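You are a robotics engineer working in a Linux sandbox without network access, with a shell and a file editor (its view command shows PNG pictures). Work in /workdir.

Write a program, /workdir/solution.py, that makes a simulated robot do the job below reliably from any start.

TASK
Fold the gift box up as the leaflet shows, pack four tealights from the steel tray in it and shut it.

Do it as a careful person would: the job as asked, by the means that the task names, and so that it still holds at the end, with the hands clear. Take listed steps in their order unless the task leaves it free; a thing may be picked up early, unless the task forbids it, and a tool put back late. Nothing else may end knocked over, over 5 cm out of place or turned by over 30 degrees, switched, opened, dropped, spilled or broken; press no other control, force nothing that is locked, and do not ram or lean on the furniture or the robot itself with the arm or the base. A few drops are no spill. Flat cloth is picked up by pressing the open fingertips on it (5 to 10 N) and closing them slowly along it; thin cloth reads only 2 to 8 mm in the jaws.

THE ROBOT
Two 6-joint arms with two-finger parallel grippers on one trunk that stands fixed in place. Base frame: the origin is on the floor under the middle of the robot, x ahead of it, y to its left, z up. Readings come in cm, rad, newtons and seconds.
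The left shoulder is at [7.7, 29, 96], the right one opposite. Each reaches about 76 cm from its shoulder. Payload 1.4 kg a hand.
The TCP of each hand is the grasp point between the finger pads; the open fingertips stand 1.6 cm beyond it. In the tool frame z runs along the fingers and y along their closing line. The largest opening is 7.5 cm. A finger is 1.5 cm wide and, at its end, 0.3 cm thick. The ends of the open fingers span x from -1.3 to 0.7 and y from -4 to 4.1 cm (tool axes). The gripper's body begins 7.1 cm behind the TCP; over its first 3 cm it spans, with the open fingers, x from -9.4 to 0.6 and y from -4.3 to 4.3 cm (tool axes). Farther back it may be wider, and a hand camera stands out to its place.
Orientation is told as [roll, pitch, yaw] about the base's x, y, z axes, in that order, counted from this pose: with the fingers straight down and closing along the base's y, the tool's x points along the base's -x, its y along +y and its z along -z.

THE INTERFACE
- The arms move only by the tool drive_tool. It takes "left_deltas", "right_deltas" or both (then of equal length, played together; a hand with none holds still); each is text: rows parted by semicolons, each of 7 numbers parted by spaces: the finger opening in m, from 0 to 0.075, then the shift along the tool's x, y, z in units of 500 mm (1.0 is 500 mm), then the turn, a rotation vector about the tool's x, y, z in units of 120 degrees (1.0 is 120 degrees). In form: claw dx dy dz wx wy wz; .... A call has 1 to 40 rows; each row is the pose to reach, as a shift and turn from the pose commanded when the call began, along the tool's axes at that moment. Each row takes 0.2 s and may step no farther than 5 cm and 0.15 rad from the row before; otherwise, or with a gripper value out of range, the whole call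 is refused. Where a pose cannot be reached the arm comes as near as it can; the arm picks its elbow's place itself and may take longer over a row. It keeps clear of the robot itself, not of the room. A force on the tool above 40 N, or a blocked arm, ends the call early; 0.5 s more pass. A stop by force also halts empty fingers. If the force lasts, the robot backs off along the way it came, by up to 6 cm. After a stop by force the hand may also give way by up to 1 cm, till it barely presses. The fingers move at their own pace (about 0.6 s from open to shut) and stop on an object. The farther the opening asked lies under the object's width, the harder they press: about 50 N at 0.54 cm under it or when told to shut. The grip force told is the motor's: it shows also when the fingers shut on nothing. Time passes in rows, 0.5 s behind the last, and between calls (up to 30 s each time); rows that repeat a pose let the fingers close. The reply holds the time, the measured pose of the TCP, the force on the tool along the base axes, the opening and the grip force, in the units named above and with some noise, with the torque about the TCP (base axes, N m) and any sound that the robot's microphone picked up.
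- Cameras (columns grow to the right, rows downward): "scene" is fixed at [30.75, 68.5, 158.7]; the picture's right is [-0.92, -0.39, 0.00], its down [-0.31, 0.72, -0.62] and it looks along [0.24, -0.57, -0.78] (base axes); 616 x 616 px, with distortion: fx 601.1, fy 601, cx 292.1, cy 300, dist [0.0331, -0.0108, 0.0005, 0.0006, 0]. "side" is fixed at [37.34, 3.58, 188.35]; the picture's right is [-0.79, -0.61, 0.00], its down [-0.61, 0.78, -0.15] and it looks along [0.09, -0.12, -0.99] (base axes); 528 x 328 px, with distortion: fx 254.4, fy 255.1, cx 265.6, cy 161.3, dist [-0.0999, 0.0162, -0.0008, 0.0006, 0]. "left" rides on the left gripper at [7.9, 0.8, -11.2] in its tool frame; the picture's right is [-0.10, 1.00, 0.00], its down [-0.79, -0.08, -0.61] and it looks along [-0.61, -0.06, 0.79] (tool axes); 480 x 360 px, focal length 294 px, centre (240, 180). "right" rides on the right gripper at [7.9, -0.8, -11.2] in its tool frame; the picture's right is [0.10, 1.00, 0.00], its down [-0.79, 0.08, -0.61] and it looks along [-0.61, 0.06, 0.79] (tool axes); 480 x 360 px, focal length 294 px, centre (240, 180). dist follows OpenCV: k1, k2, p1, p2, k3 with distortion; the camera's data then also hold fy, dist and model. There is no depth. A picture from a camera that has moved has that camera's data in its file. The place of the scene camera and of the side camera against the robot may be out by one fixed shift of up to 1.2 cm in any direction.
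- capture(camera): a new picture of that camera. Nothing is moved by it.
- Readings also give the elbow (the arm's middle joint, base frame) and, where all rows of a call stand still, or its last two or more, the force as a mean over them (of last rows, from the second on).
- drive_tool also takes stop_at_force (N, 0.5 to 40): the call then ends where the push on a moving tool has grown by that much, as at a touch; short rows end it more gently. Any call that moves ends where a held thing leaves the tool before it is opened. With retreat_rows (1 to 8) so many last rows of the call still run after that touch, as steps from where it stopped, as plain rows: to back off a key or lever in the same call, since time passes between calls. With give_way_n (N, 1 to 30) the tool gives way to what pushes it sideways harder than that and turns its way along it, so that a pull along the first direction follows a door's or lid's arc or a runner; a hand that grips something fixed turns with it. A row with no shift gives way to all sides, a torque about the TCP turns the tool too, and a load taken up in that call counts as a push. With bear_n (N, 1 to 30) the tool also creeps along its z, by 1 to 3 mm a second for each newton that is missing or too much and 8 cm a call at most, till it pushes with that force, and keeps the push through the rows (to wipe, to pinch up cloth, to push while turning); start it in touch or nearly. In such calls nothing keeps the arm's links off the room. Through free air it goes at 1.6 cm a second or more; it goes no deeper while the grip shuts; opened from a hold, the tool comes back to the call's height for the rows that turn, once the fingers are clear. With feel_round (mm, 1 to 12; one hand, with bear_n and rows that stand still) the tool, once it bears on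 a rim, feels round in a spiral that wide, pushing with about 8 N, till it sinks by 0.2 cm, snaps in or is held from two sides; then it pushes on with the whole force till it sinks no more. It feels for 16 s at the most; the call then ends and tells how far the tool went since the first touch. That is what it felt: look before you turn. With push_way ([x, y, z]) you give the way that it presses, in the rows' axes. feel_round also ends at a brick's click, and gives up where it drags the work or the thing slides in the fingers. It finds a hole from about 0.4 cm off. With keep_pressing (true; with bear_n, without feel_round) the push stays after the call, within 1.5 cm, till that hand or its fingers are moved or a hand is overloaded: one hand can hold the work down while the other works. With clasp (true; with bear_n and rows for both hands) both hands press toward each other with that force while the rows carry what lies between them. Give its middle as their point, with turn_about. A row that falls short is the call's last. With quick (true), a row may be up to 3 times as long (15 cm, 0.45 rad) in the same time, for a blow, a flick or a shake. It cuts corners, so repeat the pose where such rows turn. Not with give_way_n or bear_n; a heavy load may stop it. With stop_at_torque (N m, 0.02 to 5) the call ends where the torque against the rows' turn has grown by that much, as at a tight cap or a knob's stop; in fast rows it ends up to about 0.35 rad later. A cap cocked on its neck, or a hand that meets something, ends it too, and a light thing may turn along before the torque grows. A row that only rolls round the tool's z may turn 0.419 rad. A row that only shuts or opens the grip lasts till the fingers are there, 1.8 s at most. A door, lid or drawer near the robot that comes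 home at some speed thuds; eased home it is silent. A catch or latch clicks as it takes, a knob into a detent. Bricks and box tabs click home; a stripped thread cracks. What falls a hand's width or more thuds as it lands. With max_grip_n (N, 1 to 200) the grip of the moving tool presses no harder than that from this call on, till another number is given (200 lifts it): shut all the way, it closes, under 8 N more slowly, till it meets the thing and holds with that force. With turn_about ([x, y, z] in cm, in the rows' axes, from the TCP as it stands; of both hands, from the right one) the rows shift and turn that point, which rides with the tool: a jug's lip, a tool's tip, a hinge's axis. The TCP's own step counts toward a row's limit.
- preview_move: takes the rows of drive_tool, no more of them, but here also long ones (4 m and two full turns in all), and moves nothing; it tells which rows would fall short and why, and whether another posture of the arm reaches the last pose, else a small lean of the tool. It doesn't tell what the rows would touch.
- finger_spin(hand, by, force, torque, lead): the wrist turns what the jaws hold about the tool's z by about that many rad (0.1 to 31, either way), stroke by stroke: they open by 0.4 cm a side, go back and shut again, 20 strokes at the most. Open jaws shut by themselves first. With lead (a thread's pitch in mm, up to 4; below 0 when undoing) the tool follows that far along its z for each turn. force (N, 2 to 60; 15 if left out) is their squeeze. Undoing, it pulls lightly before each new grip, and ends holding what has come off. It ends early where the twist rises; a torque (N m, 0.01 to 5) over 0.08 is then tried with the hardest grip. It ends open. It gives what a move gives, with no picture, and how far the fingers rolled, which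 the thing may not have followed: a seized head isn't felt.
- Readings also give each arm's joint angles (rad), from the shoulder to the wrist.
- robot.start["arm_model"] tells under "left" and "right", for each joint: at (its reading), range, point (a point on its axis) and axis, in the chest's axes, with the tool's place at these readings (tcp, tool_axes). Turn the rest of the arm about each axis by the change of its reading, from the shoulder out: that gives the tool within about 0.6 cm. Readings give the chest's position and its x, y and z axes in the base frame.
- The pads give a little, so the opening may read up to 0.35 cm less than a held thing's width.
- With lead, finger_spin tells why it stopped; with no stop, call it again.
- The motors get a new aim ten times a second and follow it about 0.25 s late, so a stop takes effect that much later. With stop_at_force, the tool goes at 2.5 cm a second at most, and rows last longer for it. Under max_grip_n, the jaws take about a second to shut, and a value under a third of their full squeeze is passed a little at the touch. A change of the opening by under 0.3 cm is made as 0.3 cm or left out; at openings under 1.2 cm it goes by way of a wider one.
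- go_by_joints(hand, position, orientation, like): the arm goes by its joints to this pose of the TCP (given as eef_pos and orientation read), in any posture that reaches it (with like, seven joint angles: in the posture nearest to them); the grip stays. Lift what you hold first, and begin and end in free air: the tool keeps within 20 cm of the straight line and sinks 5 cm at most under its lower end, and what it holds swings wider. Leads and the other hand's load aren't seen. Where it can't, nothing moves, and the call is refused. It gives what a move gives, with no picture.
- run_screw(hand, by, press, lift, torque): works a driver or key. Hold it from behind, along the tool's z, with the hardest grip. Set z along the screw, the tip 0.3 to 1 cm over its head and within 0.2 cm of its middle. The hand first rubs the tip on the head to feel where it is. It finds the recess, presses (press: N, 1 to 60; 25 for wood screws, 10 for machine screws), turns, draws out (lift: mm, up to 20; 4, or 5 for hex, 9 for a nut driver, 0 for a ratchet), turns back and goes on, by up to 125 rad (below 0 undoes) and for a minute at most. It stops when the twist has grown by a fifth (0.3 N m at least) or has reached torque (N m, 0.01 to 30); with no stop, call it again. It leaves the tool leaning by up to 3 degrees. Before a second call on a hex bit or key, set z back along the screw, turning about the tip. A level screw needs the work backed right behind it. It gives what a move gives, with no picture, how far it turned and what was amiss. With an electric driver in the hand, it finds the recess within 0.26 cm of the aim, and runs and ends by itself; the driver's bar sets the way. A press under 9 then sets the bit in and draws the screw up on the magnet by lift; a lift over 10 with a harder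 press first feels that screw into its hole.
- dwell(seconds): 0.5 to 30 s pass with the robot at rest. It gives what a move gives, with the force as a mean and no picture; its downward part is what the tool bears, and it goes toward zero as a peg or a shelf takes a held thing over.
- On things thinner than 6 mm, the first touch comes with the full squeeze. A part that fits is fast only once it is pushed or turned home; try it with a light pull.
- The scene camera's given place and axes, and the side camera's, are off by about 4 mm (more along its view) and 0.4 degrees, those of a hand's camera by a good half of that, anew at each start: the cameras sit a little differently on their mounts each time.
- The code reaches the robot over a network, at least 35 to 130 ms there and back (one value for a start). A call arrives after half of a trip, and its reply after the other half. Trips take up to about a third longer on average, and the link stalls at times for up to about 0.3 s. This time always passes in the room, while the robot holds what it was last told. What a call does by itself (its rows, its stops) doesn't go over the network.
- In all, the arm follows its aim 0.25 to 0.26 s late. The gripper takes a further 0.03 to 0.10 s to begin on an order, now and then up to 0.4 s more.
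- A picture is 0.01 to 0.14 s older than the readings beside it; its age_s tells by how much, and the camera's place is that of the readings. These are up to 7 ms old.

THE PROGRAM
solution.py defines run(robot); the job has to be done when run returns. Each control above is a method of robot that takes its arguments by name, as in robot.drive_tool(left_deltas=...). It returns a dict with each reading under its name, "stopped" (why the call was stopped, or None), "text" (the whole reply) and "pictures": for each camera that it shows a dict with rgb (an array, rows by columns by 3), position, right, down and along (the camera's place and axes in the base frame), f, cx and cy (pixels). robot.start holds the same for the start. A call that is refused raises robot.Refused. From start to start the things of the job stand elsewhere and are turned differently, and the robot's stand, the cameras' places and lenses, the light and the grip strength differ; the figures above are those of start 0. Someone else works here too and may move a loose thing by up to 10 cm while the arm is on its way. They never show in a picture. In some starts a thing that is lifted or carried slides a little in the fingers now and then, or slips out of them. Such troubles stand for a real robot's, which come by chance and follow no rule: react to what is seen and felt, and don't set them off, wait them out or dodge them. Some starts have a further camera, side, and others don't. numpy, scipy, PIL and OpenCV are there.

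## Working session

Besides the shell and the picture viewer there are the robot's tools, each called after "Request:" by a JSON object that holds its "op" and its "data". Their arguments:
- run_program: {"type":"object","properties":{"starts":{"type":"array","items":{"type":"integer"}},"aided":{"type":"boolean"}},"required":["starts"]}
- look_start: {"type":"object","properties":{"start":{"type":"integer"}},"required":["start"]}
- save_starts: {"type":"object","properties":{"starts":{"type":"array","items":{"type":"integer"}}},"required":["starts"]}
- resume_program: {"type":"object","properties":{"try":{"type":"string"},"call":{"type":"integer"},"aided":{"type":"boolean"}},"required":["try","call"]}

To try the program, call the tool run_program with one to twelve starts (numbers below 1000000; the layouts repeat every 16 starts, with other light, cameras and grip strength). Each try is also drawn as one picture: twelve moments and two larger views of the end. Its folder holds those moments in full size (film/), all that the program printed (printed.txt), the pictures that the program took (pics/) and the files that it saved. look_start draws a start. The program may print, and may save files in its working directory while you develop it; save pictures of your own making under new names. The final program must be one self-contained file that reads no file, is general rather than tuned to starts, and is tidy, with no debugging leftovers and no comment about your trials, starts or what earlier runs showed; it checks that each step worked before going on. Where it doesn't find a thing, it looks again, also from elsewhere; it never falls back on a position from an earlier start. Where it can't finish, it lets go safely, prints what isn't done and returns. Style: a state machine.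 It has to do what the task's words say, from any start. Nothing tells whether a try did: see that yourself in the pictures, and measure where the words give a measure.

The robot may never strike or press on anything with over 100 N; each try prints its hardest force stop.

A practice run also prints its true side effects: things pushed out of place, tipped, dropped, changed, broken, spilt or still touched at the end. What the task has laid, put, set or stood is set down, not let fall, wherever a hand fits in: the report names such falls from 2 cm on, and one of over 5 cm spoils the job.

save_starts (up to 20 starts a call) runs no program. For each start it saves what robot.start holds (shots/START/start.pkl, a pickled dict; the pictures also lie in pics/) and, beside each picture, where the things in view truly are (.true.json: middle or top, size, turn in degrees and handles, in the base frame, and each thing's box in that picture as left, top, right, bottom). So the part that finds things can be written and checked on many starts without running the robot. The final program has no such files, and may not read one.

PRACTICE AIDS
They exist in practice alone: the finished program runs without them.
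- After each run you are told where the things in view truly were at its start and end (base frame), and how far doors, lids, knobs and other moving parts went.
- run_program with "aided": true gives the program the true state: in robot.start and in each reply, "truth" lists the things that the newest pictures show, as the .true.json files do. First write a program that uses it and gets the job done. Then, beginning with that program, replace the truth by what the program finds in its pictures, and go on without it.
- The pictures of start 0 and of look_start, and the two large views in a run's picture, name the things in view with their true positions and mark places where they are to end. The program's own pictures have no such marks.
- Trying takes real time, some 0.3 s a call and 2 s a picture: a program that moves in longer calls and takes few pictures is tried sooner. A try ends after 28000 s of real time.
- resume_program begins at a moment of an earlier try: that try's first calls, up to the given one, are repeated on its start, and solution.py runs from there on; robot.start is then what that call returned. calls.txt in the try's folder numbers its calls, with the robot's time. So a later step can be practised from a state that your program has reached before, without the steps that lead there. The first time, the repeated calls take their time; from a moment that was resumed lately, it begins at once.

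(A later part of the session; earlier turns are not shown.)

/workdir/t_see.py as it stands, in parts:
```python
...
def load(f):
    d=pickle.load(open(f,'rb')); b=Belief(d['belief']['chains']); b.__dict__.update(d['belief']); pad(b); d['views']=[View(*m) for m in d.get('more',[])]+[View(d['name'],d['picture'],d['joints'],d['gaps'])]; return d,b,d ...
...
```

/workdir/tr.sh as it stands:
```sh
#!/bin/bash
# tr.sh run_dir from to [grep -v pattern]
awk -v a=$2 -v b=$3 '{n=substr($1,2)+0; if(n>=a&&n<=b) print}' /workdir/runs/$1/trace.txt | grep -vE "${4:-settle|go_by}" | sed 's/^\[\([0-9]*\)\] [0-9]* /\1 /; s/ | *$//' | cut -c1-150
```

```bash
cd /workdir && cat src/h_job.py && cat dev.py
```

```text
# ---------------------------------------------------------------- the state machine

SIDES, WINGS = ("side+", "side-"), ("wing+", "wing-")
PLACES = [np.array([x, y, WAX]) for y in (-2.7, 3.5) for x in (-3.1, 3.1)]  # in the box's frame
TEALIGHT = 5.2  # across, with a little room
TRAY_ASIDE = -39.5  # the y at which the tray is clear of the blank
UPRIGHT = 86  # on a side wall that leans out farther, the ear stands too high for the rim
VISITS = 12  # of one state, before the job is given up


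def free_place(lights):
    """In the box's frame: the place for one more tealight, and how far it is from the nearest of these."""
    def room(place):
        return min([np.linalg.norm(light - place) for light in lights] + [TEALIGHT + 0.6])

    def worth(place, nudge):
        return room(place + (*nudge, 0)) - 0.2 * np.linalg.norm(nudge)

    place, nudge = max(product(PLACES, product((0, -0.6, 0.6), repeat=2)), key=lambda pair: worth(*pair))
    return place + (*nudge, 0), room(place + (*nudge, 0))


class Job(Hands):
    """Each state is a method that does what the belief shows to be lacking, and returns the next."""

    def __init__(self, robot):
        super().__init__(robot)
        self.goal = self.front_hand = self.lid_hand = None
        self.place = self.front_stop = None
        self.presses = 0

    # -- helpers

    def survey(self, turn):
        """Look over the table with all cameras until two of them agree on the box.
        What the last deed has done to the creases is left for a closer look."""
        belief = self.belief
        guesses, belief.guesses = belief.guesses, [{}]
        for x, y in ((42, 22), (46, 36), (36, 16)):
            for hand, sign in zip(HANDS, (1, -1)):
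                self.rise(hand)
                self.parked.discard(hand)
                self.swing(hand, self.arms[hand].viewpoint(np.array([x, sign * y, belief.table]), 45))
            views = [self.view(name) for name in (*self.fixed_cameras, *HANDS)]
            belief.expect_box(belief.search(views, 36, turn), 1.5, 3)
            if sum(belief.see(view) for view in views) >= 2:
                belief.guesses = guesses
                return views
        belief.guesses = guesses
        raise Lost("the box is not to be seen")

    def recover(self, trouble):
        for hand in HANDS:
            if not self.holds_tealight(hand):
                self.let_go(hand)
        self.belief.expect_shift(0.6, 2)
        if isinstance(trouble, Lost):
            self.survey(32)
        self.keep_place(3)

    def raise_side(self, hinges, enough=UPRIGHT):
        cut = min((Section(arm, hinge, along) for arm in self.arms.values() for hinge in hinges
                   for along in (-4, 0, 4)), key=lambda cut: cut.awkwardness + 0.05 * abs(cut.along))
        self.fold_up(cut, WALL, enough)

    def work_at(self, place):
        self.work_place = place
        self.keep_place(2.2)

    def hold_for_front(self):
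        if self.lid_hand not in self.holding:
            arm = self.arms[self.front_hand]
            cut = Section(arm, "front")
            busy = [self.ear_stop(arm, "front ear" + tag, fold) for tag in "+-" for fold in (0, 90, 150)]
            busy += [cut.stop((0, 1.5)), self.sweep_stop(cut, *self.SWEEP_WAY[-1])]
            busy += [self.wall_section(arm, hinge).stop((2.5, 3.2)) for hinge in SIDES]
            self.hold_floor(self.lid_hand, [stop.tip for stop in busy])

    def right_walls(self):
        for hinge in SIDES:
            if self.belief.angles[hinge] < UPRIGHT + 1:
                self.right_wall(self.front_hand, hinge)

    def lights_in_box(self):
        """The tealights that show when the right hand looks into the box, in the box's frame."""
        self.approach("right", self.arms["right"].viewpoint(self.belief.box[:3, 3], 35), 7)
        view = self.look("right")
        return [apply(inverse(self.belief.box), point) for point in self.tealights(view)]

    def spare_tealight(self):
        """One that stands outside the box: in the tray, or wherever it has got to."""
        box, tray = self.belief.box, self.tray[:3, 3]
        for point in (tray, tray + (0, 12, 0), (tray + box[:3, 3]) / 2, box[:3, 3] - (0, 10, 0),
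                      tray - (10, 0, 0), tray + (8, 0, 0)):
            self.approach("right", self.arms["right"].viewpoint(point, 36), 7)
            lights = [light for light in self.tealights(self.view("right"))
                      if np.abs(apply(inverse(box), light)[:2]).max() > HALF_LENGTH]
            if lights:
                return min(lights, key=self.arms["right"].radius)
        raise Failed("no more tealights are to be seen")

    def lid_is_shut(self):
        back, lid = self.back_angles()
        return back > 80 and back + lid > 173

    # -- states

    def find_things(self):
        belief = self.belief
        self.park("right")
        views = self.survey(180)
        lights = [light for view in views for light in view.find_tealights(belief.camera(view)[0], belief.table + WAX)]
        self.tray = shift(*np.median(lights, 0)) if lights else shift(belief.box[0, 3], -22, belief.table)
        # The box is worked on between the arms, its lid to one side, no farther out than the blank lay.
        lid_right = belief.box[1, 1] < 0
        self.front_hand, self.lid_hand = HANDS if lid_right else HANDS[::-1]
        ahead = np.concatenate([apply(belief.box, panel.corners)[:, 0] for panel in PANELS.values()])
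        x = np.clip(min(ahead.min() + 9, ahead.max() - 10.5), 37.7, 41.5)
        self.goal = pose(rz(180 * lid_right), (x, 6 if lid_right else -4.5, belief.table))
        return self.move_tray_aside

    def move_tray_aside(self):
        self.locate_tray("right")
        x, _, z = self.tray[:3, 3]
        aside = pose(rz(90 * round(azimuth(self.tray[:, 0]) / 90)), (np.clip(x, 39, 45), TRAY_ASIDE, z))
        if self.tray[1, 3] + TRAY_HALF * np.abs(self.tray[1, :2]).sum() < TRAY_ASIDE + TRAY_HALF + 1.5:
            return self.raise_first_side
        self.slide_tray("right", aside)
        return self.move_tray_aside

    def raise_first_side(self):
        """Far enough to serve as a handle."""
        self.raise_side([hinge for hinge in SIDES if self.belief.angles[hinge] > 8] or SIDES, 55)
        return self.raise_far_side

    def raise_far_side(self):
        hinge = max(SIDES, key=lambda hinge: side_of(hinge) * self.goal[0, 0])
        if self.belief.angles[hinge] < UPRIGHT:
            self.work_at(shift(y=22 - self.goal[1, 3]) @ self.goal)
            self.raise_side([hinge])
        return self.raise_near_side

    def raise_near_side(self):
        self.work_at(shift(max(0, 38.8 - self.goal[0, 3])) @ self.goal)  # room between the hand and the chest
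        hinge = min(SIDES, key=lambda hinge: side_of(hinge) * self.goal[0, 0])
        if self.belief.angles[hinge] < UPRIGHT:
            self.raise_side([hinge])
        return self.fold_front_ears

    def fold_front_ears(self):
        self.keep_place(2.2)
        self.hold_for_front()
        for tag in "+-":
            if self.belief.angles["front ear" + tag] < 70:
                self.fold_ear(self.front_hand, "front ear" + tag, 70)
        self.right_walls()
        if min(self.belief.angles["front ear" + tag] for tag in "+-") < 66:
            return self.fold_front_ears
        return self.raise_front_wall

    def raise_front_wall(self):
        front, roll = self.front_angles()
        if front > 35 and roll > 20:
            return self.roll_front_wall
        self.hold_for_front()
        if on_inner_wall(front, roll, INNER_WALL)[1] < 0.7:
            self.lift_front(self.front_hand)
        else:
            self.sweep_front(self.front_hand)
        return self.raise_front_wall

    def roll_front_wall(self):
        front, roll = self.front_angles()
        rolled = front > 82 and roll > 165
        if rolled and (self.clicks >= 2 or self.presses >= 2):
            return self.fold_back_ears
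        self.hold_for_front()
        if rolled:
            self.press_front_home(self.front_hand)
            self.presses += 1
        else:
            self.right_walls()
            self.tuck_front(self.front_hand)
        return self.roll_front_wall

    def fold_back_ears(self):
        self.holding.clear()
        self.work_at(self.goal)
        self.hold_front(self.front_hand)
        for tag in "+-":
            if self.belief.angles["back ear" + tag] < 76:
                self.fold_ear(self.lid_hand, "back ear" + tag, 76)
        self.let_go(self.front_hand)
        return self.raise_wings

    def raise_wings(self):
        for hinge in WINGS:
            if self.belief.angles[hinge] < 86:
                self.fold_up(Section(self.arms[self.lid_hand], hinge, 22.5), WING, 86)
        return self.raise_flap

    def raise_flap(self):
        # Only the spring of this crease keeps the lid shut, so it is not laid over.
        self.fold_up(Section(self.arms[self.lid_hand], "flap", aside=2.5), FLAP, 44, 110, 0.5)
        return self.pack

    def pack(self):
        if not self.holds_tealight("right"):
            lights = [light for light in self.lights_in_box() if np.abs(light[:2]).max() < HALF_LENGTH]
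            if len(lights) >= 4:
                return self.raise_lid
            self.place, room = free_place(lights)
            if room > TEALIGHT:
                light = self.spare_tealight()
            else:  # one has slipped and stands in the way
                lights.sort(key=lambda light: np.abs(light[:2]).min())
                light, self.place = apply(self.belief.box, lights[0]), free_place(lights[1:])[0]
            self.take_tealight("right", light)
        self.set_tealight("right", self.place)
        return self.pack

    def raise_lid(self):
        back, lid = self.back_angles()
        if back > 33:
            return self.shut_lid
        if self.front_hand not in self.holding:
            self.front_stop = self.stop_front(self.front_hand)
        if on_lid(back, lid, LID)[1] < 1.5:
            self.lift_by_wing(self.lid_hand)
        else:
            self.sweep_lid(self.lid_hand)
        return self.raise_lid

    def shut_lid(self):
        if self.lid_is_shut():
            return self.make_room
        if self.front_hand not in self.holding:
            self.front_stop = self.stop_front(self.front_hand)
            self.approach(self.lid_hand, self.lid_section(self.lid_hand).stop((-21, 22), 15).tip, 7.5)
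            self.look(self.lid_hand)
            return self.raise_lid
        self.close_lid(self.lid_hand, self.front_stop)
        return self.shut_lid

    def make_room(self):
        self.work_place = None
        if self.tray_home is None:
            return self.check
        edge = self.tray_home[1, 3] + TRAY_HALF * np.abs(self.tray_home[1, :2]).sum()
        lack = edge + 2 + HALF_LENGTH - self.belief.box[1, 3]
        if lack < 0:
            return self.return_tray
        self.push_box("right", lack + 2)
        return self.make_room

    def return_tray(self):
        self.locate_tray("right")
        distance, angle = apart(self.tray, self.tray_home)
        if distance < 2.5 and np.degrees(angle) < 12:
            return self.check
        self.slide_tray("right", self.tray_home)
        return self.return_tray

    def check(self):
        self.expect_back((90, 92), (80, 75), (65, 55), (50, 50))
        self.approach("right", self.arms["right"].viewpoint(self.belief.box[:3, 3], 42), 7.5)
        self.look("right")
        return self.finish if self.lid_is_shut() else self.shut_lid

    def finish(self):
        """Stand down what is still held and take the hands clear."""
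        for hand in HANDS:
            with suppress(Failed, self.robot.Refused):
                if self.holds_tealight(hand):
                    self.carry_tealight(hand, self.taken_from)
                    self.stand_tealight(hand, self.taken_from)
                self.let_go(hand)
        for hand in HANDS:
            with suppress(Failed, self.robot.Refused):
                self.park(hand)


def run(robot):
    job = Job(robot)
    state, trouble, visits = job.find_things, None, Counter()
    while state is not None:
        visits[state] += 1
        if visits[state] > VISITS:
            print(f"Not done: {state.__name__.replace('_', ' ')} and what follows ({trouble or 'it does not hold'}).")
            state, trouble = job.finish, None
        try:
            if trouble is not None:
                job.recover(trouble)
            state, trouble = state(), None
        except (Failed, robot.Refused) as error:
            trouble = error
"""Development wrapper (not part of the solution)."""
import glob, pickle, os, sys, time, traceback
SRC=''.join(open(f).read() for f in sorted(glob.glob('/workdir/src/*.py')))
START=int(os.getcwd().split('start')[-1]) if 'start' in os.getcwd() else -1
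ALL=os.path.abspath('all.py') if START>=0 else '/workdir/v/all.py'
open(ALL,'w').write(SRC)
exec(compile(SRC,ALL,'exec'),globals())
np.set_printoptions(linewidth=220,suppress=True,precision=2)
TRUE={'front wall':'front','wall top':'rim','inner wall':'inner','back wall':'back','lid':'lid','lid flap':'flap','right side':'side+','left side':'side-','right front ear':'front ear+','left front ear':'front ear-','right back ear':'back ear+','left back ear':'back ear-','right lid wing':'wing+','left lid wing':'wing-'}
def short(n): return n.replace('front ear','fe').replace('back ear','be').replace('side','s').replace('wing','w').replace('front','fr').replace('inner','in').replace('back','bk').replace('flap','fl')
def where(k=3):
    st=[f.name for f in traceback.extract_stack() if f.filename==ALL and f.name not in('run','call','play','move','move_both','trace','steps','view')]
    return '/'.join(st[-k:])
class Enough(BaseException): pass
class Spy:
    """Wraps the robot: counts calls, keeps the truth."""
    def __init__(s,robot,n=0):
        s.r=robot; s.start=robot.start; s.Refused=robot.Refused; s.n=n; s.truth={}; s.lights=[]; s.last=robot.start; s.job=None; s.before={}
        s.trace=open('trace.txt','w',buffering=1); s.note(robot.start); s.picture=None
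    def note(s,r):
        if 't' in r: s.last=r
        for t in r.get('truth') or []: s.truth[t['name']]=dict(t,n=s.n)
        if r.get('truth'): s.lights=[t for t in r['truth'] if t['name']=='tealight']
        txt=[l for l in r.get('text','').split('\n') if l.strip() and not l.startswith(('t:','left_','right_','chest','truth')) and 'so far' not in l and 'picture' not in l and 'joints allow' not in l and l.strip()!='taken']
        if txt or r.get('stopped'): print('   [%d] %s !!'%(s.n,where(2)),[t[:170].replace('; the commanded pose is now the measured one','') for t in txt] or r.get('stopped'))
    def __getattr__(s,k):
        def f(**a):
            s.n+=1; r=getattr(s.r,k)(**a); s.note(r)
            if k=='capture': s.picture=r['pictures'][a['camera']]
            elif s.job is not None:
                line='[%d] %.0f %s'%(s.n,s.last['t'],where(2))+('' if k=='drive_tool' else ' '+k[:5]); I=inverse(s.job.belief.box); g=lambda v:','.join('%.1f'%x for x in v)
                line=line.replace('press_down','pd').replace('fold_up/','')
                for h in HANDS:
                    if h+'_deltas' in a or a.get('hand')==h:
                        arm=s.job.arms[h]; arm.read(r); p=(I@arm.tip)[:3,3]; d=(I@arm.aimed_tip)[:3,3]
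                        line+=' %s %s err %s g%.1f N%.0f F%.0f'%(h[0],g(p),g(p-d),arm.opening,arm.squeeze,np.linalg.norm(r[h+'_force']))
                now=s.now(); ch=' '.join('%s=%.0f'%(short(h),v) for h,v in now.items() if abs(v-s.before.get(h,0))>0.9); s.before.update({h:v for h,v in now.items() if abs(v-s.before.get(h,0))>0.9})
                b=s.box(); print(line,'|',ch,*(['|',b] if b!=s.before.get('box') else []),file=s.trace); s.before['box']=b
            return r
        return f
    def now(s): return {TRUE[n[9:]]:t['now'] for n,t in sorted(s.truth.items()) if 'now' in t and n[9:] in TRUE}
    def fresh(s,h): return any(TRUE.get(n[9:])==h and t['n']==s.n for n,t in s.truth.items())
    def box(s):
        b=s.truth.get('gift box'); return '' if not b else '%.1f %.1f %.0f'%(*b['centre'][:2],b['yaw'])+(' tilt %s'%b['tilt'] if b['tilt'] else '')
def draw(belief,view,k=1):
    im=cv2.resize(view.rgb[:,:,::-1],None,fx=k,fy=k,interpolation=cv2.INTER_CUBIC).copy()
    e,idx,_,noise=belief.edge_rows(view)
    if len(idx):
        off,ok=view.find_edges(*e,4); ok&=np.abs(off)<0.6*noise+0.6
        for a,c,o in zip(e[0],e[2],ok): cv2.circle(im,tuple(((a+.5)*k*8).astype(int)-4),9,[(0,160,0),(255,0,0),(0,255,255),(255,255,0)][c] if o else (0,0,255),-1,cv2.LINE_AA,3)
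    return im
def compare(b,now,box,said=None,fresh=lambda h:True):
    out=''
    if box: out='box %.1f %.1f %.0f z%.1f |'%(*(b.x[:2]-box['centre'][:2]),wrap(np.degrees(b.x[2])-box['yaw']),b.table-74)
    for h,a in b.angles.items():
        t=now.get(h); bad=t is not None and fresh(h) and abs(a-t)>(6 if h not in('rim','inner') else 15)
        if (bad or abs(a-(said or {}).get(h,0))>4):
            out+=' %s=%.0f~%.0f'%(short(h),a,b.doubt(h))+('' if t is None else '(%.0f%s)'%(t,'' if fresh(h) else '?'))+'*'*int(bad)
            if said is not None: said[h]=a
    return out
_see,_fit,_view=Belief.see,Belief.fit,Body.view
SAID={}; SPY=None; FITS=[]
def fit(self,view):
    r=_fit(self,view); FITS.append((r[0].sum(),r[1].sum())); return r
def see(self,*views):
    if SPY is None: return _see(self,*views)
    os.makedirs('looks',exist_ok=True); FITS.clear(); spy=SPY; view=views[-1]; n=view.n
    pickle.dump(dict(name=view.name,picture=view.picture,joints=view.joints,gaps=view.gaps,more=[(v.name,v.picture,v.joints,v.gaps) for v in views[:-1]],belief={k:v for k,v in self.__dict__.items()},now=view.now,fresh=view.fresh,box=spy.truth.get('gift box'),where=where(4),lights=spy.lights),open('looks/%03d.pkl'%n,'wb'))
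    t=time.process_time(); ok=_see(self,*views); best=max(FITS,key=lambda f:f[0]-.6*f[1])
    cv2.imwrite('looks/%03d.jpg'%n,np.hstack([draw(self,v) for v in views if v.rgb.shape==view.rgb.shape]))
    print('[%d] %s %s %d/%d x%d%s'%(n,where(2).replace('/look',''),view.name[0:2],*best,len(FITS),'' if ok else ' LOST'),compare(self,view.now,spy.truth.get('gift box'),SAID,lambda h:any(h in v.fresh for v in views)))
    return ok
def view(self,name):
    v=_view(self,name); v.n=SPY.n; v.picture=SPY.picture; v.now=SPY.now(); v.fresh=[h for h in HINGES if SPY.fresh(h)]; return v
Belief.see,Belief.fit,Body.view=see,fit,view
_tray=find_tray
def find_tray(view,camera,near,table):
    m=_tray(view,camera,near,table); t=SPY.truth.get('steel tray') if SPY else None
    if SPY:
        os.makedirs('looks',exist_ok=True); pickle.dump(dict(name=view.name,picture=view.picture,camera=camera,near=near,table=table,tray=t),open('looks/tray%03d.pkl'%view.n,'wb'))
        print('[%d] tray'%SPY.n,None if m is None else '%.1f %.1f %.0f'%(*m[:2,3],azimuth(m[:,0])),'true',t and (t['centre'][:2],t['yaw']))
    return m
_lights=Hands.tealights
def tealights(self,view,height=None):
    L=_lights(self,view,height); T=[np.array(t['centre']) for t in SPY.lights]
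    os.makedirs('looks',exist_ok=True); pickle.dump(dict(name=view.name,picture=view.picture,camera=self.belief.camera(view)[0],height=height,table=self.belief.table,lights=SPY.lights),open('looks/lights%03d.pkl'%view.n,'wb'))
    print('[%d] %s lights %d/%d'%(SPY.n,where(1),len(L),len(T)),*['%.1f,%.1f'%tuple(min((p-t for t in T),key=lambda d:np.linalg.norm(d[:2]))[:2]) for p in L if T]); return L
Hands.tealights=tealights
def pad(b):
    n=len(b.x)
    if n<72:
        b.x=np.r_[b.x,np.zeros(72-n)]; c=np.eye(72)*1e-4; c[:n,:n]=b.cov; b.cov=c
def checkpoint(job,name):
    r=job.robot; job.robot=None; os.makedirs('cp',exist_ok=True)
    pickle.dump((job,name,r.n,r.truth),open('cp/%03d_%s.pkl'%(r.n,name),'wb')); job.robot=r
def restore(path,robot):
    global SPY
    job,name,n,truth=pickle.load(open(path,'rb')); SPY=job.robot=Spy(robot,n); SPY.truth={**truth,**SPY.truth}; SPY.job=job
    for k,v in Job(SPY).__dict__.items(): job.__dict__.setdefault(k,v)
    pad(job.belief)
    return job,name
def drive(job,state,until=None,troubles=3,limit=2500,repeats=4):
    """The solution's own loop, with a log."""
    spy=job.robot; trouble=None; visits=Counter(); t0=time.time()
    try:
        while state is not None and state.__name__!=until:
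            name=state.__name__; visits[name]+=1
            if visits[name]>repeats+5*(name=='pack')+2*('front_wall' in name) or spy.last['t']>limit: print('ENOUGH in',name); break
            try:
                if trouble is not None: job.recover(trouble)
                checkpoint(job,name); print('== %s (call %d, t %.0f, real %.0f)'%(name,spy.n,spy.last['t'],time.time()-t0))
                state,trouble=state(),None
            except (Failed,spy.Refused) as e:
                trouble=e; troubles-=1; print('TROUBLE',type(e).__name__,e,'in','/'.join(f.name for f in traceback.extract_tb(e.__traceback__)[1:4]))
                if troubles<0: break
        if state is not None and trouble is None: checkpoint(job,state.__name__)
    except Exception: traceback.print_exc(file=sys.stdout)
    print('END',state and state.__name__,'call',spy.n,'t %.0f real %.0f'%(spy.last['t'],time.time()-t0),' '.join('%s=%.0f'%(short(h),v) for h,v in spy.now().items()),'|',spy.box())
def begin(robot):
    global SPY
    SPY=Spy(robot); job=SPY.job=Job(SPY); return job
if START>=0: sys.stdout=open('log.txt','w',buffering=1)
def at_look(run,n,robot):
    """Resume at call n-1 of a run, where call n was a look."""
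    cps=[p for p in sorted(glob.glob('/workdir/runs/%s/cp/*.pkl'%run),key=lambda p:int(os.path.basename(p).split('_')[0])) if int(os.path.basename(p).split('_')[0])<n]
    job,name=restore(cps[-1],robot); SPY.n=n-1
    look=pickle.load(open('/workdir/runs/%s/looks/%03d.pkl'%(run,n),'rb')); job.belief.__dict__.update(look['belief']); pad(job.belief)
    for h,arm in job.arms.items():
        arm.read(robot.start); arm.restart(); arm.chain=job.belief.chains[h] if hasattr(job.belief,'chains') else arm.chain
    job.parked.discard(look['name'])
    return job,name
```

```bash
cd /workdir && for r in 096_start2 097_start9 097_start8 097_start5 097_start14 097_start4; do echo "=== $r"; grep -n "tuck_front" runs/$r/trace.txt | head -22 | sed 's/^[0-9]*://; s/roll_front_wall\///' | tail -13 | cut -c1-130; grep -n "click" runs/$r/log.txt | head -3 | cut -c1-120; done
```

```text
=== 096_start2
[265] 413 tuck_front r -0.2,-7.1,2.8 err -0.2,0.2,0.9 g3.3 N1 F10 | in=25 rim=99 | 39.0 -5.2 -3
[266] 414 tuck_front r 0.1,-7.1,1.2 err 0.1,0.2,0.2 g3.3 N1 F7 | in=45
[267] 414 tuck_front r 0.4,-7.1,0.1 err 0.4,0.2,-0.4 g3.3 N2 F3 | in=52
[268] 415 tuck_front r 0.4,-7.2,-0.1 err 0.4,0.1,-0.4 g3.3 N2 F5 | 
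[269] 417 tuck_front r 0.4,-7.4,0.3 err 0.4,0.1,-0.1 g2.5 N11 F5 | fr=89 in=63 be+=-37 fe+=90 rim=96 | 39.0 -5.2 -3 tilt 1
[270] 418 tuck_front r 0.5,-7.7,0.3 err 0.5,0.1,-0.0 g1.9 N6 F3 | in=89 rim=79
[271] 420 tuck_front r 0.5,-8.2,0.1 err 0.5,-0.1,-0.2 g1.2 N0 F1 | in=100 | 39.0 -5.2 -3
[272] 421 tuck_front r 0.4,-8.1,0.1 err 0.4,0.0,-0.2 g1.2 N0 F3 | 
[273] 422 tuck_front r 0.5,-8.3,0.2 err 0.5,0.4,-0.2 g0.8 N55 F5 | fr=90 rim=81
[274] 422 tuck_front r 0.2,-8.2,0.2 err 0.2,0.1,-0.2 g0.8 N54 F6 |  | 38.9 -5.3 -3
[275] 423 tuck_front r 0.2,-8.1,0.2 err 0.2,0.1,-0.1 g0.8 N55 F6 | 
[276] 425 tuck_front r 0.4,-8.0,11.1 err 0.4,0.2,0.1 g3.0 N0 F2 | in=98
[278] 426 tuck_front/look r -0.5,-15.9,12.2 err -0.5,-0.3,0.2 g0.0 N40 F5 | 
15:   [273] roll_front_wall/tuck_front !! ['heard: click, click']
=== 097_start9
[275] 422 tuck_front l 0.1,-6.9,2.8 err 0.1,0.4,0.8 g3.3 N1 F10 | in=27 fe-=94 rim=98
[276] 423 tuck_front l -0.3,-7.0,1.4 err -0.3,0.3,0.4 g3.3 N2 F6 | in=44
[277] 424 tuck_front l -0.7,-7.1,0.3 err -0.7,0.3,-0.2 g3.3 N2 F6 | in=52 fe-=92
[278] 424 tuck_front l -0.8,-7.0,-0.0 err -0.8,0.3,-0.4 g3.3 N2 F4 | 
[279] 426 tuck_front l -0.6,-7.3,0.1 err -0.6,0.3,-0.2 g2.6 N21 F6 | fr=90 in=60 fe-=91 rim=97
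[280] 427 tuck_front l -0.7,-7.5,0.1 err -0.7,0.3,-0.2 g1.9 N11 F5 | in=88 fe-=90 rim=79
[281] 429 tuck_front l -0.7,-8.1,0.1 err -0.7,0.1,-0.3 g1.2 N0 F2 | in=100 | 41.5 6.2 -180
[282] 429 tuck_front l -0.7,-8.0,0.1 err -0.7,0.2,-0.2 g1.2 N0 F7 | 
[283] 430 tuck_front l -0.8,-8.2,0.2 err -0.8,0.5,-0.1 g0.8 N58 F8 | rim=81 | 41.4 6.2 -179
[284] 431 tuck_front l -0.4,-8.0,0.1 err -0.4,0.3,-0.2 g0.8 N58 F5 |  | 41.4 6.3 -179
[285] 432 tuck_front l -0.4,-8.0,0.1 err -0.4,0.2,-0.2 g0.8 N58 F4 | 
[286] 434 tuck_front l -0.4,-7.9,11.0 err -0.4,0.3,0.0 g3.0 N0 F3 | in=98 | 41.3 6.3 -179
[288] 435 tuck_front/look l 0.3,-16.1,12.1 err 0.3,-0.4,0.1 g0.0 N44 F6 | 
57:   [283] roll_front_wall/tuck_front !! ['heard: click, click']
=== 097_start8
[294] 493 tuck_front l -0.1,-7.1,2.8 err -0.1,0.2,0.8 g3.1 N3 F9 | in=29 fe+=92 rim=99
[295] 495 tuck_front l -0.4,-7.2,1.1 err -0.4,0.1,0.1 g3.1 N2 F6 | in=50
[296] 496 tuck_front l -0.4,-7.2,0.2 err -0.4,0.1,-0.2 g3.1 N2 F4 | in=54 fe-=91 fe+=90
[297] 496 tuck_front l -0.5,-7.2,0.1 err -0.5,0.1,-0.2 g3.1 N1 F3 | 
[298] 497 tuck_front l -0.3,-7.4,0.1 err -0.3,0.1,-0.2 g2.5 N12 F6 | fr=89 in=64 fe-=90 fe+=90 rim=95
[299] 499 tuck_front l -0.5,-7.8,0.3 err -0.5,0.0,-0.1 g1.7 N12 F1 | in=94 s+=89 rim=76 | 43.1 6.4 178
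[300] 500 tuck_front l -0.5,-7.8,0.3 err -0.5,0.0,-0.1 g1.7 N10 F2 | 
[301] 500 tuck_front l -0.5,-8.0,0.3 err -0.5,0.1,-0.1 g1.2 N7 F5 | in=106 rim=70
[302] 502 tuck_front l -0.4,-8.4,0.2 err -0.4,0.4,-0.1 g0.8 N58 F8 | fr=90 s+=88 rim=74 | 43.0 6.5 178
[303] 502 tuck_front l -0.0,-7.7,0.2 err -0.0,0.5,-0.2 g0.8 N58 F5 |  | 42.7 6.0 177
[304] 503 tuck_front l -0.1,-7.7,0.2 err -0.1,0.5,-0.1 g0.8 N58 F5 | 
[305] 505 tuck_front l -0.3,-7.9,10.8 err -0.3,0.4,-0.2 g3.0 N0 F2 | in=102 rim=77
[307] 506 tuck_front/look l 0.2,-15.9,11.8 err 0.2,-0.2,-0.2 g0.0 N45 F6 | 
57:   [313] roll_front_wall/press_front_home !! ['heard: click, click']
=== 097_start5
[239] 379 tuck_front l 0.1,-6.8,2.6 err 0.1,0.5,0.6 g3.5 N1 F7 | in=29
[240] 380 tuck_front l -0.1,-7.0,1.3 err -0.1,0.3,0.2 g3.2 N1 F6 | in=47 fe-=91 fe+=90
[241] 381 tuck_front l -0.3,-7.0,0.1 err -0.3,0.3,-0.4 g3.2 N1 F4 | in=54
[242] 382 tuck_front l -0.3,-7.1,-0.0 err -0.3,0.2,-0.4 g3.2 N2 F4 | 
[243] 383 tuck_front l -0.2,-7.2,0.2 err -0.2,0.3,-0.1 g2.5 N10 F4 | fr=89 in=64 fe-=90 fe+=90 rim=96
[244] 384 tuck_front l -0.3,-8.0,0.2 err -0.3,-0.2,-0.1 g1.8 N0 F1 | fr=90 in=108 s-=89 s+=89 rim=70 | 38.3 8.5 -180
[245] 385 tuck_front l -0.4,-7.9,0.4 err -0.4,-0.1,0.0 g1.8 N0 F5 | 
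[246] 386 tuck_front l -0.3,-7.9,0.4 err -0.3,0.2,0.0 g1.2 N0 F4 | 
[247] 387 tuck_front l -0.3,-8.2,0.4 err -0.3,0.5,0.0 g0.8 N51 F4 | in=110 | 38.2 8.5 -180
[248] 388 tuck_front l -0.1,-8.0,0.3 err -0.1,0.3,-0.0 g0.8 N51 F6 | 
[249] 389 tuck_front l -0.1,-8.0,0.3 err -0.1,0.3,-0.0 g0.8 N51 F3 |  | 38.2 8.5 -179
[250] 390 tuck_front l -0.3,-8.1,11.0 err -0.3,0.1,0.0 g3.0 N0 F2 | in=108
[252] 392 tuck_front/look l -0.0,-15.6,12.1 err -0.0,0.0,0.1 g0.0 N39 F5 | 
=== 097_start14
[255] 412 tuck_front l -0.2,-7.1,1.3 err -0.2,0.2,0.2 g3.2 N2 F7 | in=46
[256] 413 tuck_front l -0.5,-7.1,0.4 err -0.5,0.2,-0.1 g3.2 N2 F5 | in=53 fe-=92
[257] 414 tuck_front l -0.7,-7.1,0.1 err -0.7,0.2,-0.2 g3.2 N2 F5 | 
[258] 415 tuck_front l -0.4,-7.3,0.2 err -0.4,0.2,-0.2 g2.5 N8 F5 | fr=89 in=64 fe-=90 rim=96
[259] 417 tuck_front l -0.6,-7.7,0.3 err -0.6,0.2,-0.0 g1.8 N11 F1 | in=93 rim=76 | 39.3 7.5 -179 tilt 1
[260] 417 tuck_front l -0.7,-7.6,0.4 err -0.7,0.2,0.0 g1.7 N11 F3 | 
[261] 419 tuck_front l -0.6,-8.1,0.2 err -0.6,0.0,-0.1 g1.2 N0 F1 | fr=90 in=107 rim=70 | 39.3 7.5 -178
[262] 420 tuck_front l -0.6,-8.0,0.3 err -0.6,0.1,-0.0 g1.2 N1 F3 | 
[263] 421 tuck_front l -0.7,-8.2,0.4 err -0.7,0.6,0.0 g0.8 N36 F6 | in=111 | 39.3 7.4 -179
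[264] 422 tuck_front l -0.4,-7.9,0.3 err -0.4,0.3,-0.1 g0.8 N36 F5 |  | 39.3 7.4 -178
[265] 422 tuck_front l -0.3,-7.9,0.3 err -0.3,0.4,-0.1 g0.8 N36 F3 |  | 39.2 7.4 -178
[266] 424 tuck_front l -0.5,-8.1,11.1 err -0.5,0.2,0.1 g3.0 N0 F2 | fr=52 in=62 fe+=87 rim=54 | 39.2 9.0 -178
[268] 426 tuck_front/look l 0.3,-15.8,12.0 err 0.3,-0.2,-0.0 g0.0 N40 F6 | 
=== 097_start4
[305] 477 tuck_front l 0.0,-7.2,2.7 err 0.0,0.1,0.8 g3.2 N1 F9 | in=30 fe-=93 rim=98
[306] 478 tuck_front l -0.2,-7.2,1.1 err -0.2,0.1,0.0 g3.2 N2 F7 | in=49
[307] 479 tuck_front l -0.3,-7.2,0.2 err -0.3,0.1,-0.3 g3.2 N2 F6 | in=53 fe-=92
[308] 480 tuck_front l -0.5,-7.2,0.0 err -0.5,0.1,-0.3 g3.2 N2 F4 | 
[309] 481 tuck_front l -0.3,-7.4,0.3 err -0.3,0.1,-0.0 g2.5 N12 F5 | bk=1 fr=89 in=62 fe-=90 rim=97 | 40.1 7.0 -178 tilt 1
[310] 482 tuck_front l -0.5,-8.2,0.4 err -0.5,-0.3,0.0 g1.8 N0 F0 | bk=0 fr=90 in=109 rim=70 | 40.1 6.9 -179
[311] 483 tuck_front l -0.5,-8.1,0.4 err -0.5,-0.2,0.0 g1.8 N0 F2 | 
[312] 484 tuck_front l -0.2,-8.2,0.2 err -0.2,-0.1,-0.2 g1.3 N0 F4 | 
[313] 485 tuck_front l -0.3,-8.4,0.2 err -0.3,0.3,-0.2 g0.8 N58 F6 | rim=70 | 40.2 6.9 -179
[314] 486 tuck_front l -0.1,-8.2,0.2 err -0.1,0.1,-0.1 g0.8 N59 F6 |  | 40.1 6.9 -179
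[315] 487 tuck_front l -0.1,-8.2,0.3 err -0.1,0.1,-0.1 g0.8 N59 F5 | in=110
[316] 489 tuck_front l -0.5,-7.9,10.9 err -0.5,0.3,-0.1 g3.0 N0 F3 | in=108
[318] 490 tuck_front/look l 0.2,-15.9,11.8 err 0.2,-0.2,-0.2 g0.0 N42 F5 | 
80:   [446] fold_back_ears/fold_ear !! ['heard: click, click']
```

```bash
cd /workdir && echo 4; ./tr.sh 097_start4 319 700 "zzz" | grep -E "rim=|in=|hold_front" | head -20; echo 5;  ./tr.sh 097_start5 253 700 "zzz" | grep -E "rim=|in=" | head; echo 8; ./tr.sh 097_start8 308 316; echo 6; ./tr.sh 097_start6 270 420 "zzz" | grep -E "rim=|in=" | tail -12; python - <<'E'
import pickle,glob
l=pickle.load(open(sorted(glob.glob('runs/097_start5/looks/25*.pkl'))[0],'rb')); print(l['now'])
E
ls runs/097_start5/cp runs/097_start14/cp
```

```text
4
337 roll_front_wall/press_front_home l 0.3,-8.6,5.0 err 0.3,-0.1,-0.2 g0.0 N41 F8 | in=108
358 hold_front/approach l 0.3,-8.5,9.7 err 0.3,-0.2,-0.3 g4.0 N0 F6
360 fold_back_ears/hold_front l 0.4,-8.5,1.7 err 0.4,-0.2,0.2 g4.0 N0 F2
361 hold_front/settle l -0.1,-8.4,1.4 err -0.1,-0.0,-0.1 g4.0 N0 F3
362 fold_back_ears/hold_front l -0.1,-8.4,1.4 err -0.1,-0.1,-0.1 g0.9 N13 F3 | in=110
373 fold_back_ears/fold_ear r 4.2,7.2,1.0 err -0.6,0.9,-0.2 g0.4 N59 F6 | in=109 be+=84 rim=72 | 37.2 7.8 174 tilt 1
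376 fold_ear/wait dwell | in=108 rim=73 | 36.7 7.8 173 tilt 1
389 fold_ear/wait dwell | in=106 rim=74 | 36.3 7.7 173
401 fold_ear/wait dwell | in=105 rim=76 | 35.7 7.6 172
406 recover/let_go l -0.1,-7.8,1.3 err -0.0,0.1,-0.1 g2.9 N0 F1 | in=104
422 hold_front/approach l 0.0,-8.4,9.9 err 0.0,-0.1,-0.1 g4.1 N0 F6
424 fold_back_ears/hold_front l 0.6,-8.6,1.6 err 0.6,-0.3,0.1 g4.1 N0 F2
425 hold_front/settle l -0.4,-8.2,1.5 err -0.4,0.2,0.0 g4.1 N0 F3
426 hold_front/settle l -0.4,-8.2,1.6 err -0.4,0.1,0.1 g4.1 N0 F0
427 fold_back_ears/hold_front l 0.1,-8.4,1.5 err 0.1,-0.1,-0.0 g0.9 N18 F3 |  | 38.4 6.1 179
428 approach/swing go_by r 4.2,11.5,11.4 err -3.3,-29.4,-12.5 g6.0 N0 F5 | rim=77
434 fold_back_ears/fold_ear r 3.9,6.9,1.2 err -1.0,0.6,0.0 g0.4 N59 F6 | be+=96 rim=78 | 37.6 6.9 175
435 fold_back_ears/fold_ear r 4.4,5.2,1.3 err -1.4,-0.0,0.1 g0.3 N59 F4 | in=102 be+=113 | 37.3 6.9 175
438 fold_back_ears/fold_ear r 2.1,7.6,10.1 err -0.2,-0.1,-0.1 g3.9 N0 F1 | be+=72 s+=90 rim=79 | 37.4 6.7 176
446 fold_back_ears/fold_ear r 3.8,7.2,1.2 err -1.0,1.0,-0.0 g0.5 N59 F7 | in=101 be+=91 | 36.8 7.4 173
5
271 roll_front_wall/press_front_home l 0.3,-8.6,5.0 err 0.3,-0.1,-0.2 g0.0 N39 F7 | in=108
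299 fold_back_ears/hold_front l 0.1,-8.4,1.4 err 0.1,-0.1,-0.1 g0.9 N32 F1 | in=110 | 37.6 6.1 180
310 fold_back_ears/fold_ear r 4.3,6.7,1.0 err -0.5,0.4,-0.2 g0.4 N51 F5 | in=109 be+=94 rim=72 | 36.6 7.1 176 tilt 1
322 fold_back_ears/fold_ear r 4.5,7.4,0.9 err -0.3,1.1,-0.3 g0.5 N51 F8 | in=107 be+=85 s+=90 rim=73 | 36.0 7.8 175 tilt 2
361 fold_back_ears/let_go l -0.4,-8.2,1.5 err -0.0,-0.2,0.0 g2.9 N0 F5 | in=104 rim=74
392 park/swing go_by r 5.5,42.1,23.1 err -4.9,19.7,12.1 g0.0 N36 F4 | in=102 rim=77
601 close_lid/wait dwell | in=101 rim=78
602 shut_lid/close_lid l 0.3,-11.2,6.2 err 0.3,-0.0,-0.0 g0.0 N37 F3 r 0.3,6.5,3.8 err 0.3,1.2,-0.4 g7.5 N0 F13 | bk=88 in=100 be-=90 lid=94 fl=86 rim
8
310 press_front_home/approach l 0.3,-8.7,12.0 err 0.3,-0.2,-0.2 g0.0 N45 F5
311 roll_front_wall/press_front_home l 0.3,-8.5,6.5 err 0.3,-0.0,0.3 g0.0 N45 F2 | in=101 rim=78
313 roll_front_wall/press_front_home l 0.3,-8.6,4.9 err 0.3,-0.1,-0.3 g0.0 N44 F7 | in=96 rim=82
314 roll_front_wall/press_front_home l -0.3,-8.3,11.0 err -0.3,0.2,-0.2 g0.0 N44 F2
316 press_front_home/look l -0.0,-15.8,11.7 err -0.0,-0.1,-0.3 g0.0 N45 F5
6
307 roll_front_wall/tuck_front l -0.5,-7.2,0.1 err -0.5,0.1,-0.3 g3.3 N2 F7 | in=52
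309 roll_front_wall/tuck_front l -0.5,-7.4,0.5 err -0.5,0.2,0.2 g2.5 N15 F7 | bk=1 fr=89 in=62 fe-=90 fe+=90 rim=97 | 39.5 7.0 -179 tilt 1
310 roll_front_wall/tuck_front l -0.6,-7.6,0.5 err -0.6,0.3,0.2 g1.9 N7 F4 | in=88 rim=79 | 39.6 7.0 -179 tilt 1
311 roll_front_wall/tuck_front l -0.6,-8.1,0.3 err -0.6,0.1,-0.0 g1.3 N0 F0 | bk=-0 fr=90 in=109 rim=70 | 39.6 6.9 -179
313 roll_front_wall/tuck_front l -0.7,-8.2,0.4 err -0.7,0.6,0.0 g0.8 N59 F6 | rim=71
316 roll_front_wall/tuck_front l -0.2,-8.1,11.0 err -0.2,0.1,-0.0 g3.0 N0 F3 | rim=70 | 39.5 6.9 -179
325 roll_front_wall/press_front_home l 0.4,-8.6,5.0 err 0.4,-0.1,-0.2 g0.0 N46 F15 | in=108
359 fold_back_ears/hold_front l -0.3,-8.3,1.5 err -0.3,0.0,0.0 g0.9 N21 F5 | in=110
399 fold_back_ears/let_go l -0.4,-8.0,1.6 err 0.0,-0.0,0.0 g2.8 N0 F1 | fr=88 in=88 | 37.5 6.8 179
400 let_go/rise l -0.7,-7.8,10.8 err -0.3,0.1,-0.2 g2.8 N1 F2 | bk=2 fr=87 in=80 rim=68 | 37.7 7.7 179 tilt 14
401 park/swing go_by l 6.7,-35.7,23.5 err 7.1,-27.7,12.5 g2.8 N1 F1 | fr=84 in=72 rim=61 | 30.9 37.5 -175 tilt 32
406 survey/swing go_by l 4.6,-17.7,27.7 err -2.8,17.8,3.7 g2.8 N0 F3 | bk=-0 fr=51 in=65 be-=93 fe+=88 rim=54 | 32.5 16.3 164
{'back': 0.0, 'front': 89.8, 'inner': 108.5, 'back ear-': -10.2, 'front ear-': 89.6, 'wing-': 0.0, 'side-': 89.0, 'lid': -0.0, 'flap': 0.0, 'back ear+': -10.2, 'front ear+': 89.6, 'wing+': 0.1, 'side+': 89.2, 'rim': 69.7}
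runs/097_start14/cp:
000_find_things.pkl
007_move_tray_aside.pkl
024_move_tray_aside.pkl
027_raise_first_side.pkl
054_raise_far_side.pkl
100_raise_near_side.pkl
127_fold_front_ears.pkl
192_raise_front_wall.pkl
205_raise_front_wall.pkl
217_raise_front_wall.pkl
243_raise_front_wall.pkl
243_roll_front_wall.pkl
269_roll_front_wall.pkl
290_roll_front_wall.pkl
311_roll_front_wall.pkl
333_roll_front_wall.pkl
355_roll_front_wall.pkl

runs/097_start5/cp:
000_find_things.pkl
007_move_tray_aside.pkl
024_move_tray_aside.pkl
027_raise_first_side.pkl
053_raise_far_side.pkl
078_raise_near_side.pkl
126_fold_front_ears.pkl
192_raise_front_wall.pkl
205_raise_front_wall.pkl
229_raise_front_wall.pkl
229_roll_front_wall.pkl
253_roll_front_wall.pkl
266_roll_front_wall.pkl
279_fold_back_ears.pkl
279_roll_front_wall.pkl
362_raise_wings.pkl
452_raise_flap.pkl
479_pack.pkl
499_pack.pkl
518_pack.pkl
538_pack.pkl
556_pack.pkl
559_raise_lid.pkl
580_raise_lid.pkl
588_raise_lid.pkl
588_shut_lid.pkl
606_make_room.pkl
606_shut_lid.pkl
612_make_room.pkl
612_return_tray.pkl
626_return_tray.pkl
629_check.pkl
632_finish.pkl
```

```bash
cd /workdir && grep -E "lift_front|==" runs/097_start10/log.txt | tail -22 | cut -c1-140; grep "lift_front" runs/097_start10/trace.txt | grep -v -E "look|settle|approach" | head -14 | cut -c1-140;  ls runs/097_start10/cp | tail -8; for s in 4 5 6 8 9 12 14; do echo s$s; grep "lift_front" runs/097_start$s/trace.txt | grep -v -E "look|settle|approach" | grep -E "fr=|wait" | head -4| cut -c1-140; done
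```

```text
== raise_first_side (call 27, t 25, real 24)
== raise_far_side (call 64, t 88, real 87)
== raise_near_side (call 111, t 180, real 173)
== fold_front_ears (call 140, t 233, real 222)
== raise_front_wall (call 205, t 336, real 332)
[209] lift_front le 91/91 x1 box 0.2 -0.2 0 z0.3 |
[218] lift_front le 221/217 x3 box 0.1 -0.0 0 z0.3 |
== raise_front_wall (call 218, t 355, real 354)
[222] lift_front le 94/94 x1 box 0.1 -0.0 0 z0.3 |
[231] lift_front le 216/219 x3 box 0.2 0.1 0 z0.3 |
== raise_front_wall (call 231, t 374, real 375)
[235] lift_front le 94/93 x1 box 0.2 0.1 0 z0.3 |
[243] lift_front le 219/218 x3 box 0.2 0.1 0 z0.3 |
== raise_front_wall (call 243, t 392, real 396)
[247] lift_front le 95/93 x1 box 0.2 0.1 0 z0.3 |
[256] lift_front le 219/219 x3 box 0.1 0.1 0 z0.3 |
== raise_front_wall (call 256, t 411, real 417)
[260] lift_front le 92/92 x1 box 0.2 0.1 0 z0.3 |
[269] lift_front le 219/219 x3 box 0.2 0.0 -0 z0.3 |
== raise_front_wall (call 269, t 430, real 438)
[273] lift_front le 93/92 x1 box 0.2 0.0 0 z0.3 |
[282] lift_front le 217/215 x3 box 0.1 -0.0 -0 z0.3 |
[210] 342 raise_front_wall/lift_front l 0.3,-16.2,2.9 err 0.3,0.0,-0.0 g7.5 N0 F2 | 
[213] 348 raise_front_wall/lift_front l 0.3,-11.1,8.7 err 0.3,2.3,0.7 g7.5 N0 F3 | 
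[214] 351 lift_front/wait dwell | 
[215] 353 raise_front_wall/lift_front l -0.4,-16.0,12.1 err -0.4,0.3,0.1 g7.5 N0 F2 | 
[223] 361 raise_front_wall/lift_front l 0.4,-16.3,3.0 err 0.4,-0.0,0.1 g7.5 N0 F2 | 
[226] 368 raise_front_wall/lift_front l 0.2,-11.0,8.7 err 0.2,2.4,0.7 g7.5 N0 F2 |  | 40.0 6.3 179
[227] 370 lift_front/wait dwell | 
[228] 372 raise_front_wall/lift_front l -0.2,-15.9,11.9 err -0.2,0.4,-0.1 g7.5 N0 F2 | 
[236] 380 raise_front_wall/lift_front l 0.5,-16.3,3.0 err 0.5,-0.1,0.1 g7.5 N0 F2 | 
[238] 386 raise_front_wall/lift_front l 0.2,-11.0,8.7 err 0.2,2.4,0.7 g7.5 N0 F3 | 
[239] 388 lift_front/wait dwell | 
[240] 390 raise_front_wall/lift_front l -0.4,-15.9,12.1 err -0.4,0.4,0.1 g7.5 N0 F2 | 
[248] 398 raise_front_wall/lift_front l 0.4,-16.2,3.1 err 0.4,0.0,0.1 g7.5 N0 F3 | 
[251] 404 raise_front_wall/lift_front l 0.3,-11.0,8.6 err 0.3,2.5,0.7 g7.5 N0 F3 | 
140_fold_front_ears.pkl
205_raise_front_wall.pkl
218_raise_front_wall.pkl
231_raise_front_wall.pkl
243_raise_front_wall.pkl
256_raise_front_wall.pkl
269_raise_front_wall.pkl
282_raise_front_wall.pkl
s4
[239] 388 raise_front_wall/lift_front l 0.1,-11.3,8.9 err 0.1,2.1,0.9 g7.5 N0 F3 | fr=3 rim=-1
[240] 390 lift_front/wait dwell | 
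[251] 406 raise_front_wall/lift_front l 0.4,-12.3,8.3 err 0.4,1.2,0.4 g7.5 N0 F3 | fr=34 in=9 rim=10 | 40.0 6.9 -178
[252] 409 lift_front/wait dwell | fr=36
s5
[200] 332 raise_front_wall/lift_front l 0.6,-12.6,8.3 err 0.6,0.9,0.3 g7.5 N2 F3 | fr=31 in=10 rim=12
[201] 334 lift_front/wait dwell | fr=35 in=9 rim=10
[202] 336 raise_front_wall/lift_front l -0.2,-16.1,12.1 err -0.2,0.2,0.1 g7.5 N0 F3 | fr=14 in=1 rim=1
s6
[248] 389 raise_front_wall/lift_front l 0.3,-11.7,8.7 err 0.3,1.8,0.8 g7.5 N0 F2 | fr=4 rim=-1
[249] 392 lift_front/wait dwell | 
[261] 408 raise_front_wall/lift_front l 0.1,-12.3,8.3 err 0.1,1.1,0.3 g7.5 N0 F3 | fr=33 in=9 rim=10
[262] 410 lift_front/wait dwell | fr=36
s8
[228] 404 lift_front/wait dwell | 
[240] 421 raise_front_wall/lift_front l 0.4,-12.2,7.9 err 0.4,1.2,-0.1 g7.5 N0 F3 | fr=31 in=10 rim=11
[241] 423 lift_front/wait dwell | fr=35
[242] 426 raise_front_wall/lift_front l -0.4,-16.1,12.0 err -0.4,0.2,0.0 g7.5 N0 F2 | fr=14 in=1 rim=1
s9
[222] 354 raise_front_wall/lift_front l 0.2,-11.5,8.7 err 0.2,1.9,0.7 g7.5 N0 F3 | fr=3 rim=-1
[223] 357 lift_front/wait dwell | 
[234] 372 raise_front_wall/lift_front l 0.7,-12.1,8.4 err 0.7,1.3,0.4 g7.5 N1 F2 | fr=35 in=9 rim=10
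[235] 374 lift_front/wait dwell | fr=37
s12
[222] 368 raise_front_wall/lift_front l 0.3,-11.5,8.6 err 0.3,1.9,0.7 g7.5 N0 F3 | fr=3 rim=-1
[223] 370 lift_front/wait dwell | 
[235] 387 raise_front_wall/lift_front l 0.6,-12.4,8.1 err 0.6,1.1,0.1 g7.5 N0 F4 | fr=33 in=9 rim=10
[236] 389 lift_front/wait dwell | fr=35
s14
[201] 344 lift_front/wait dwell | 
[212] 360 raise_front_wall/lift_front l 0.7,-12.6,8.2 err 0.7,0.9,0.2 g7.5 N0 F4 | fr=31 in=10 rim=11
[213] 362 lift_front/wait dwell | fr=34
[214] 364 raise_front_wall/lift_front l -0.4,-16.0,12.0 err -0.4,0.3,0.1 g7.5 N0 F3 | fr=13 in=1 rim=1
```

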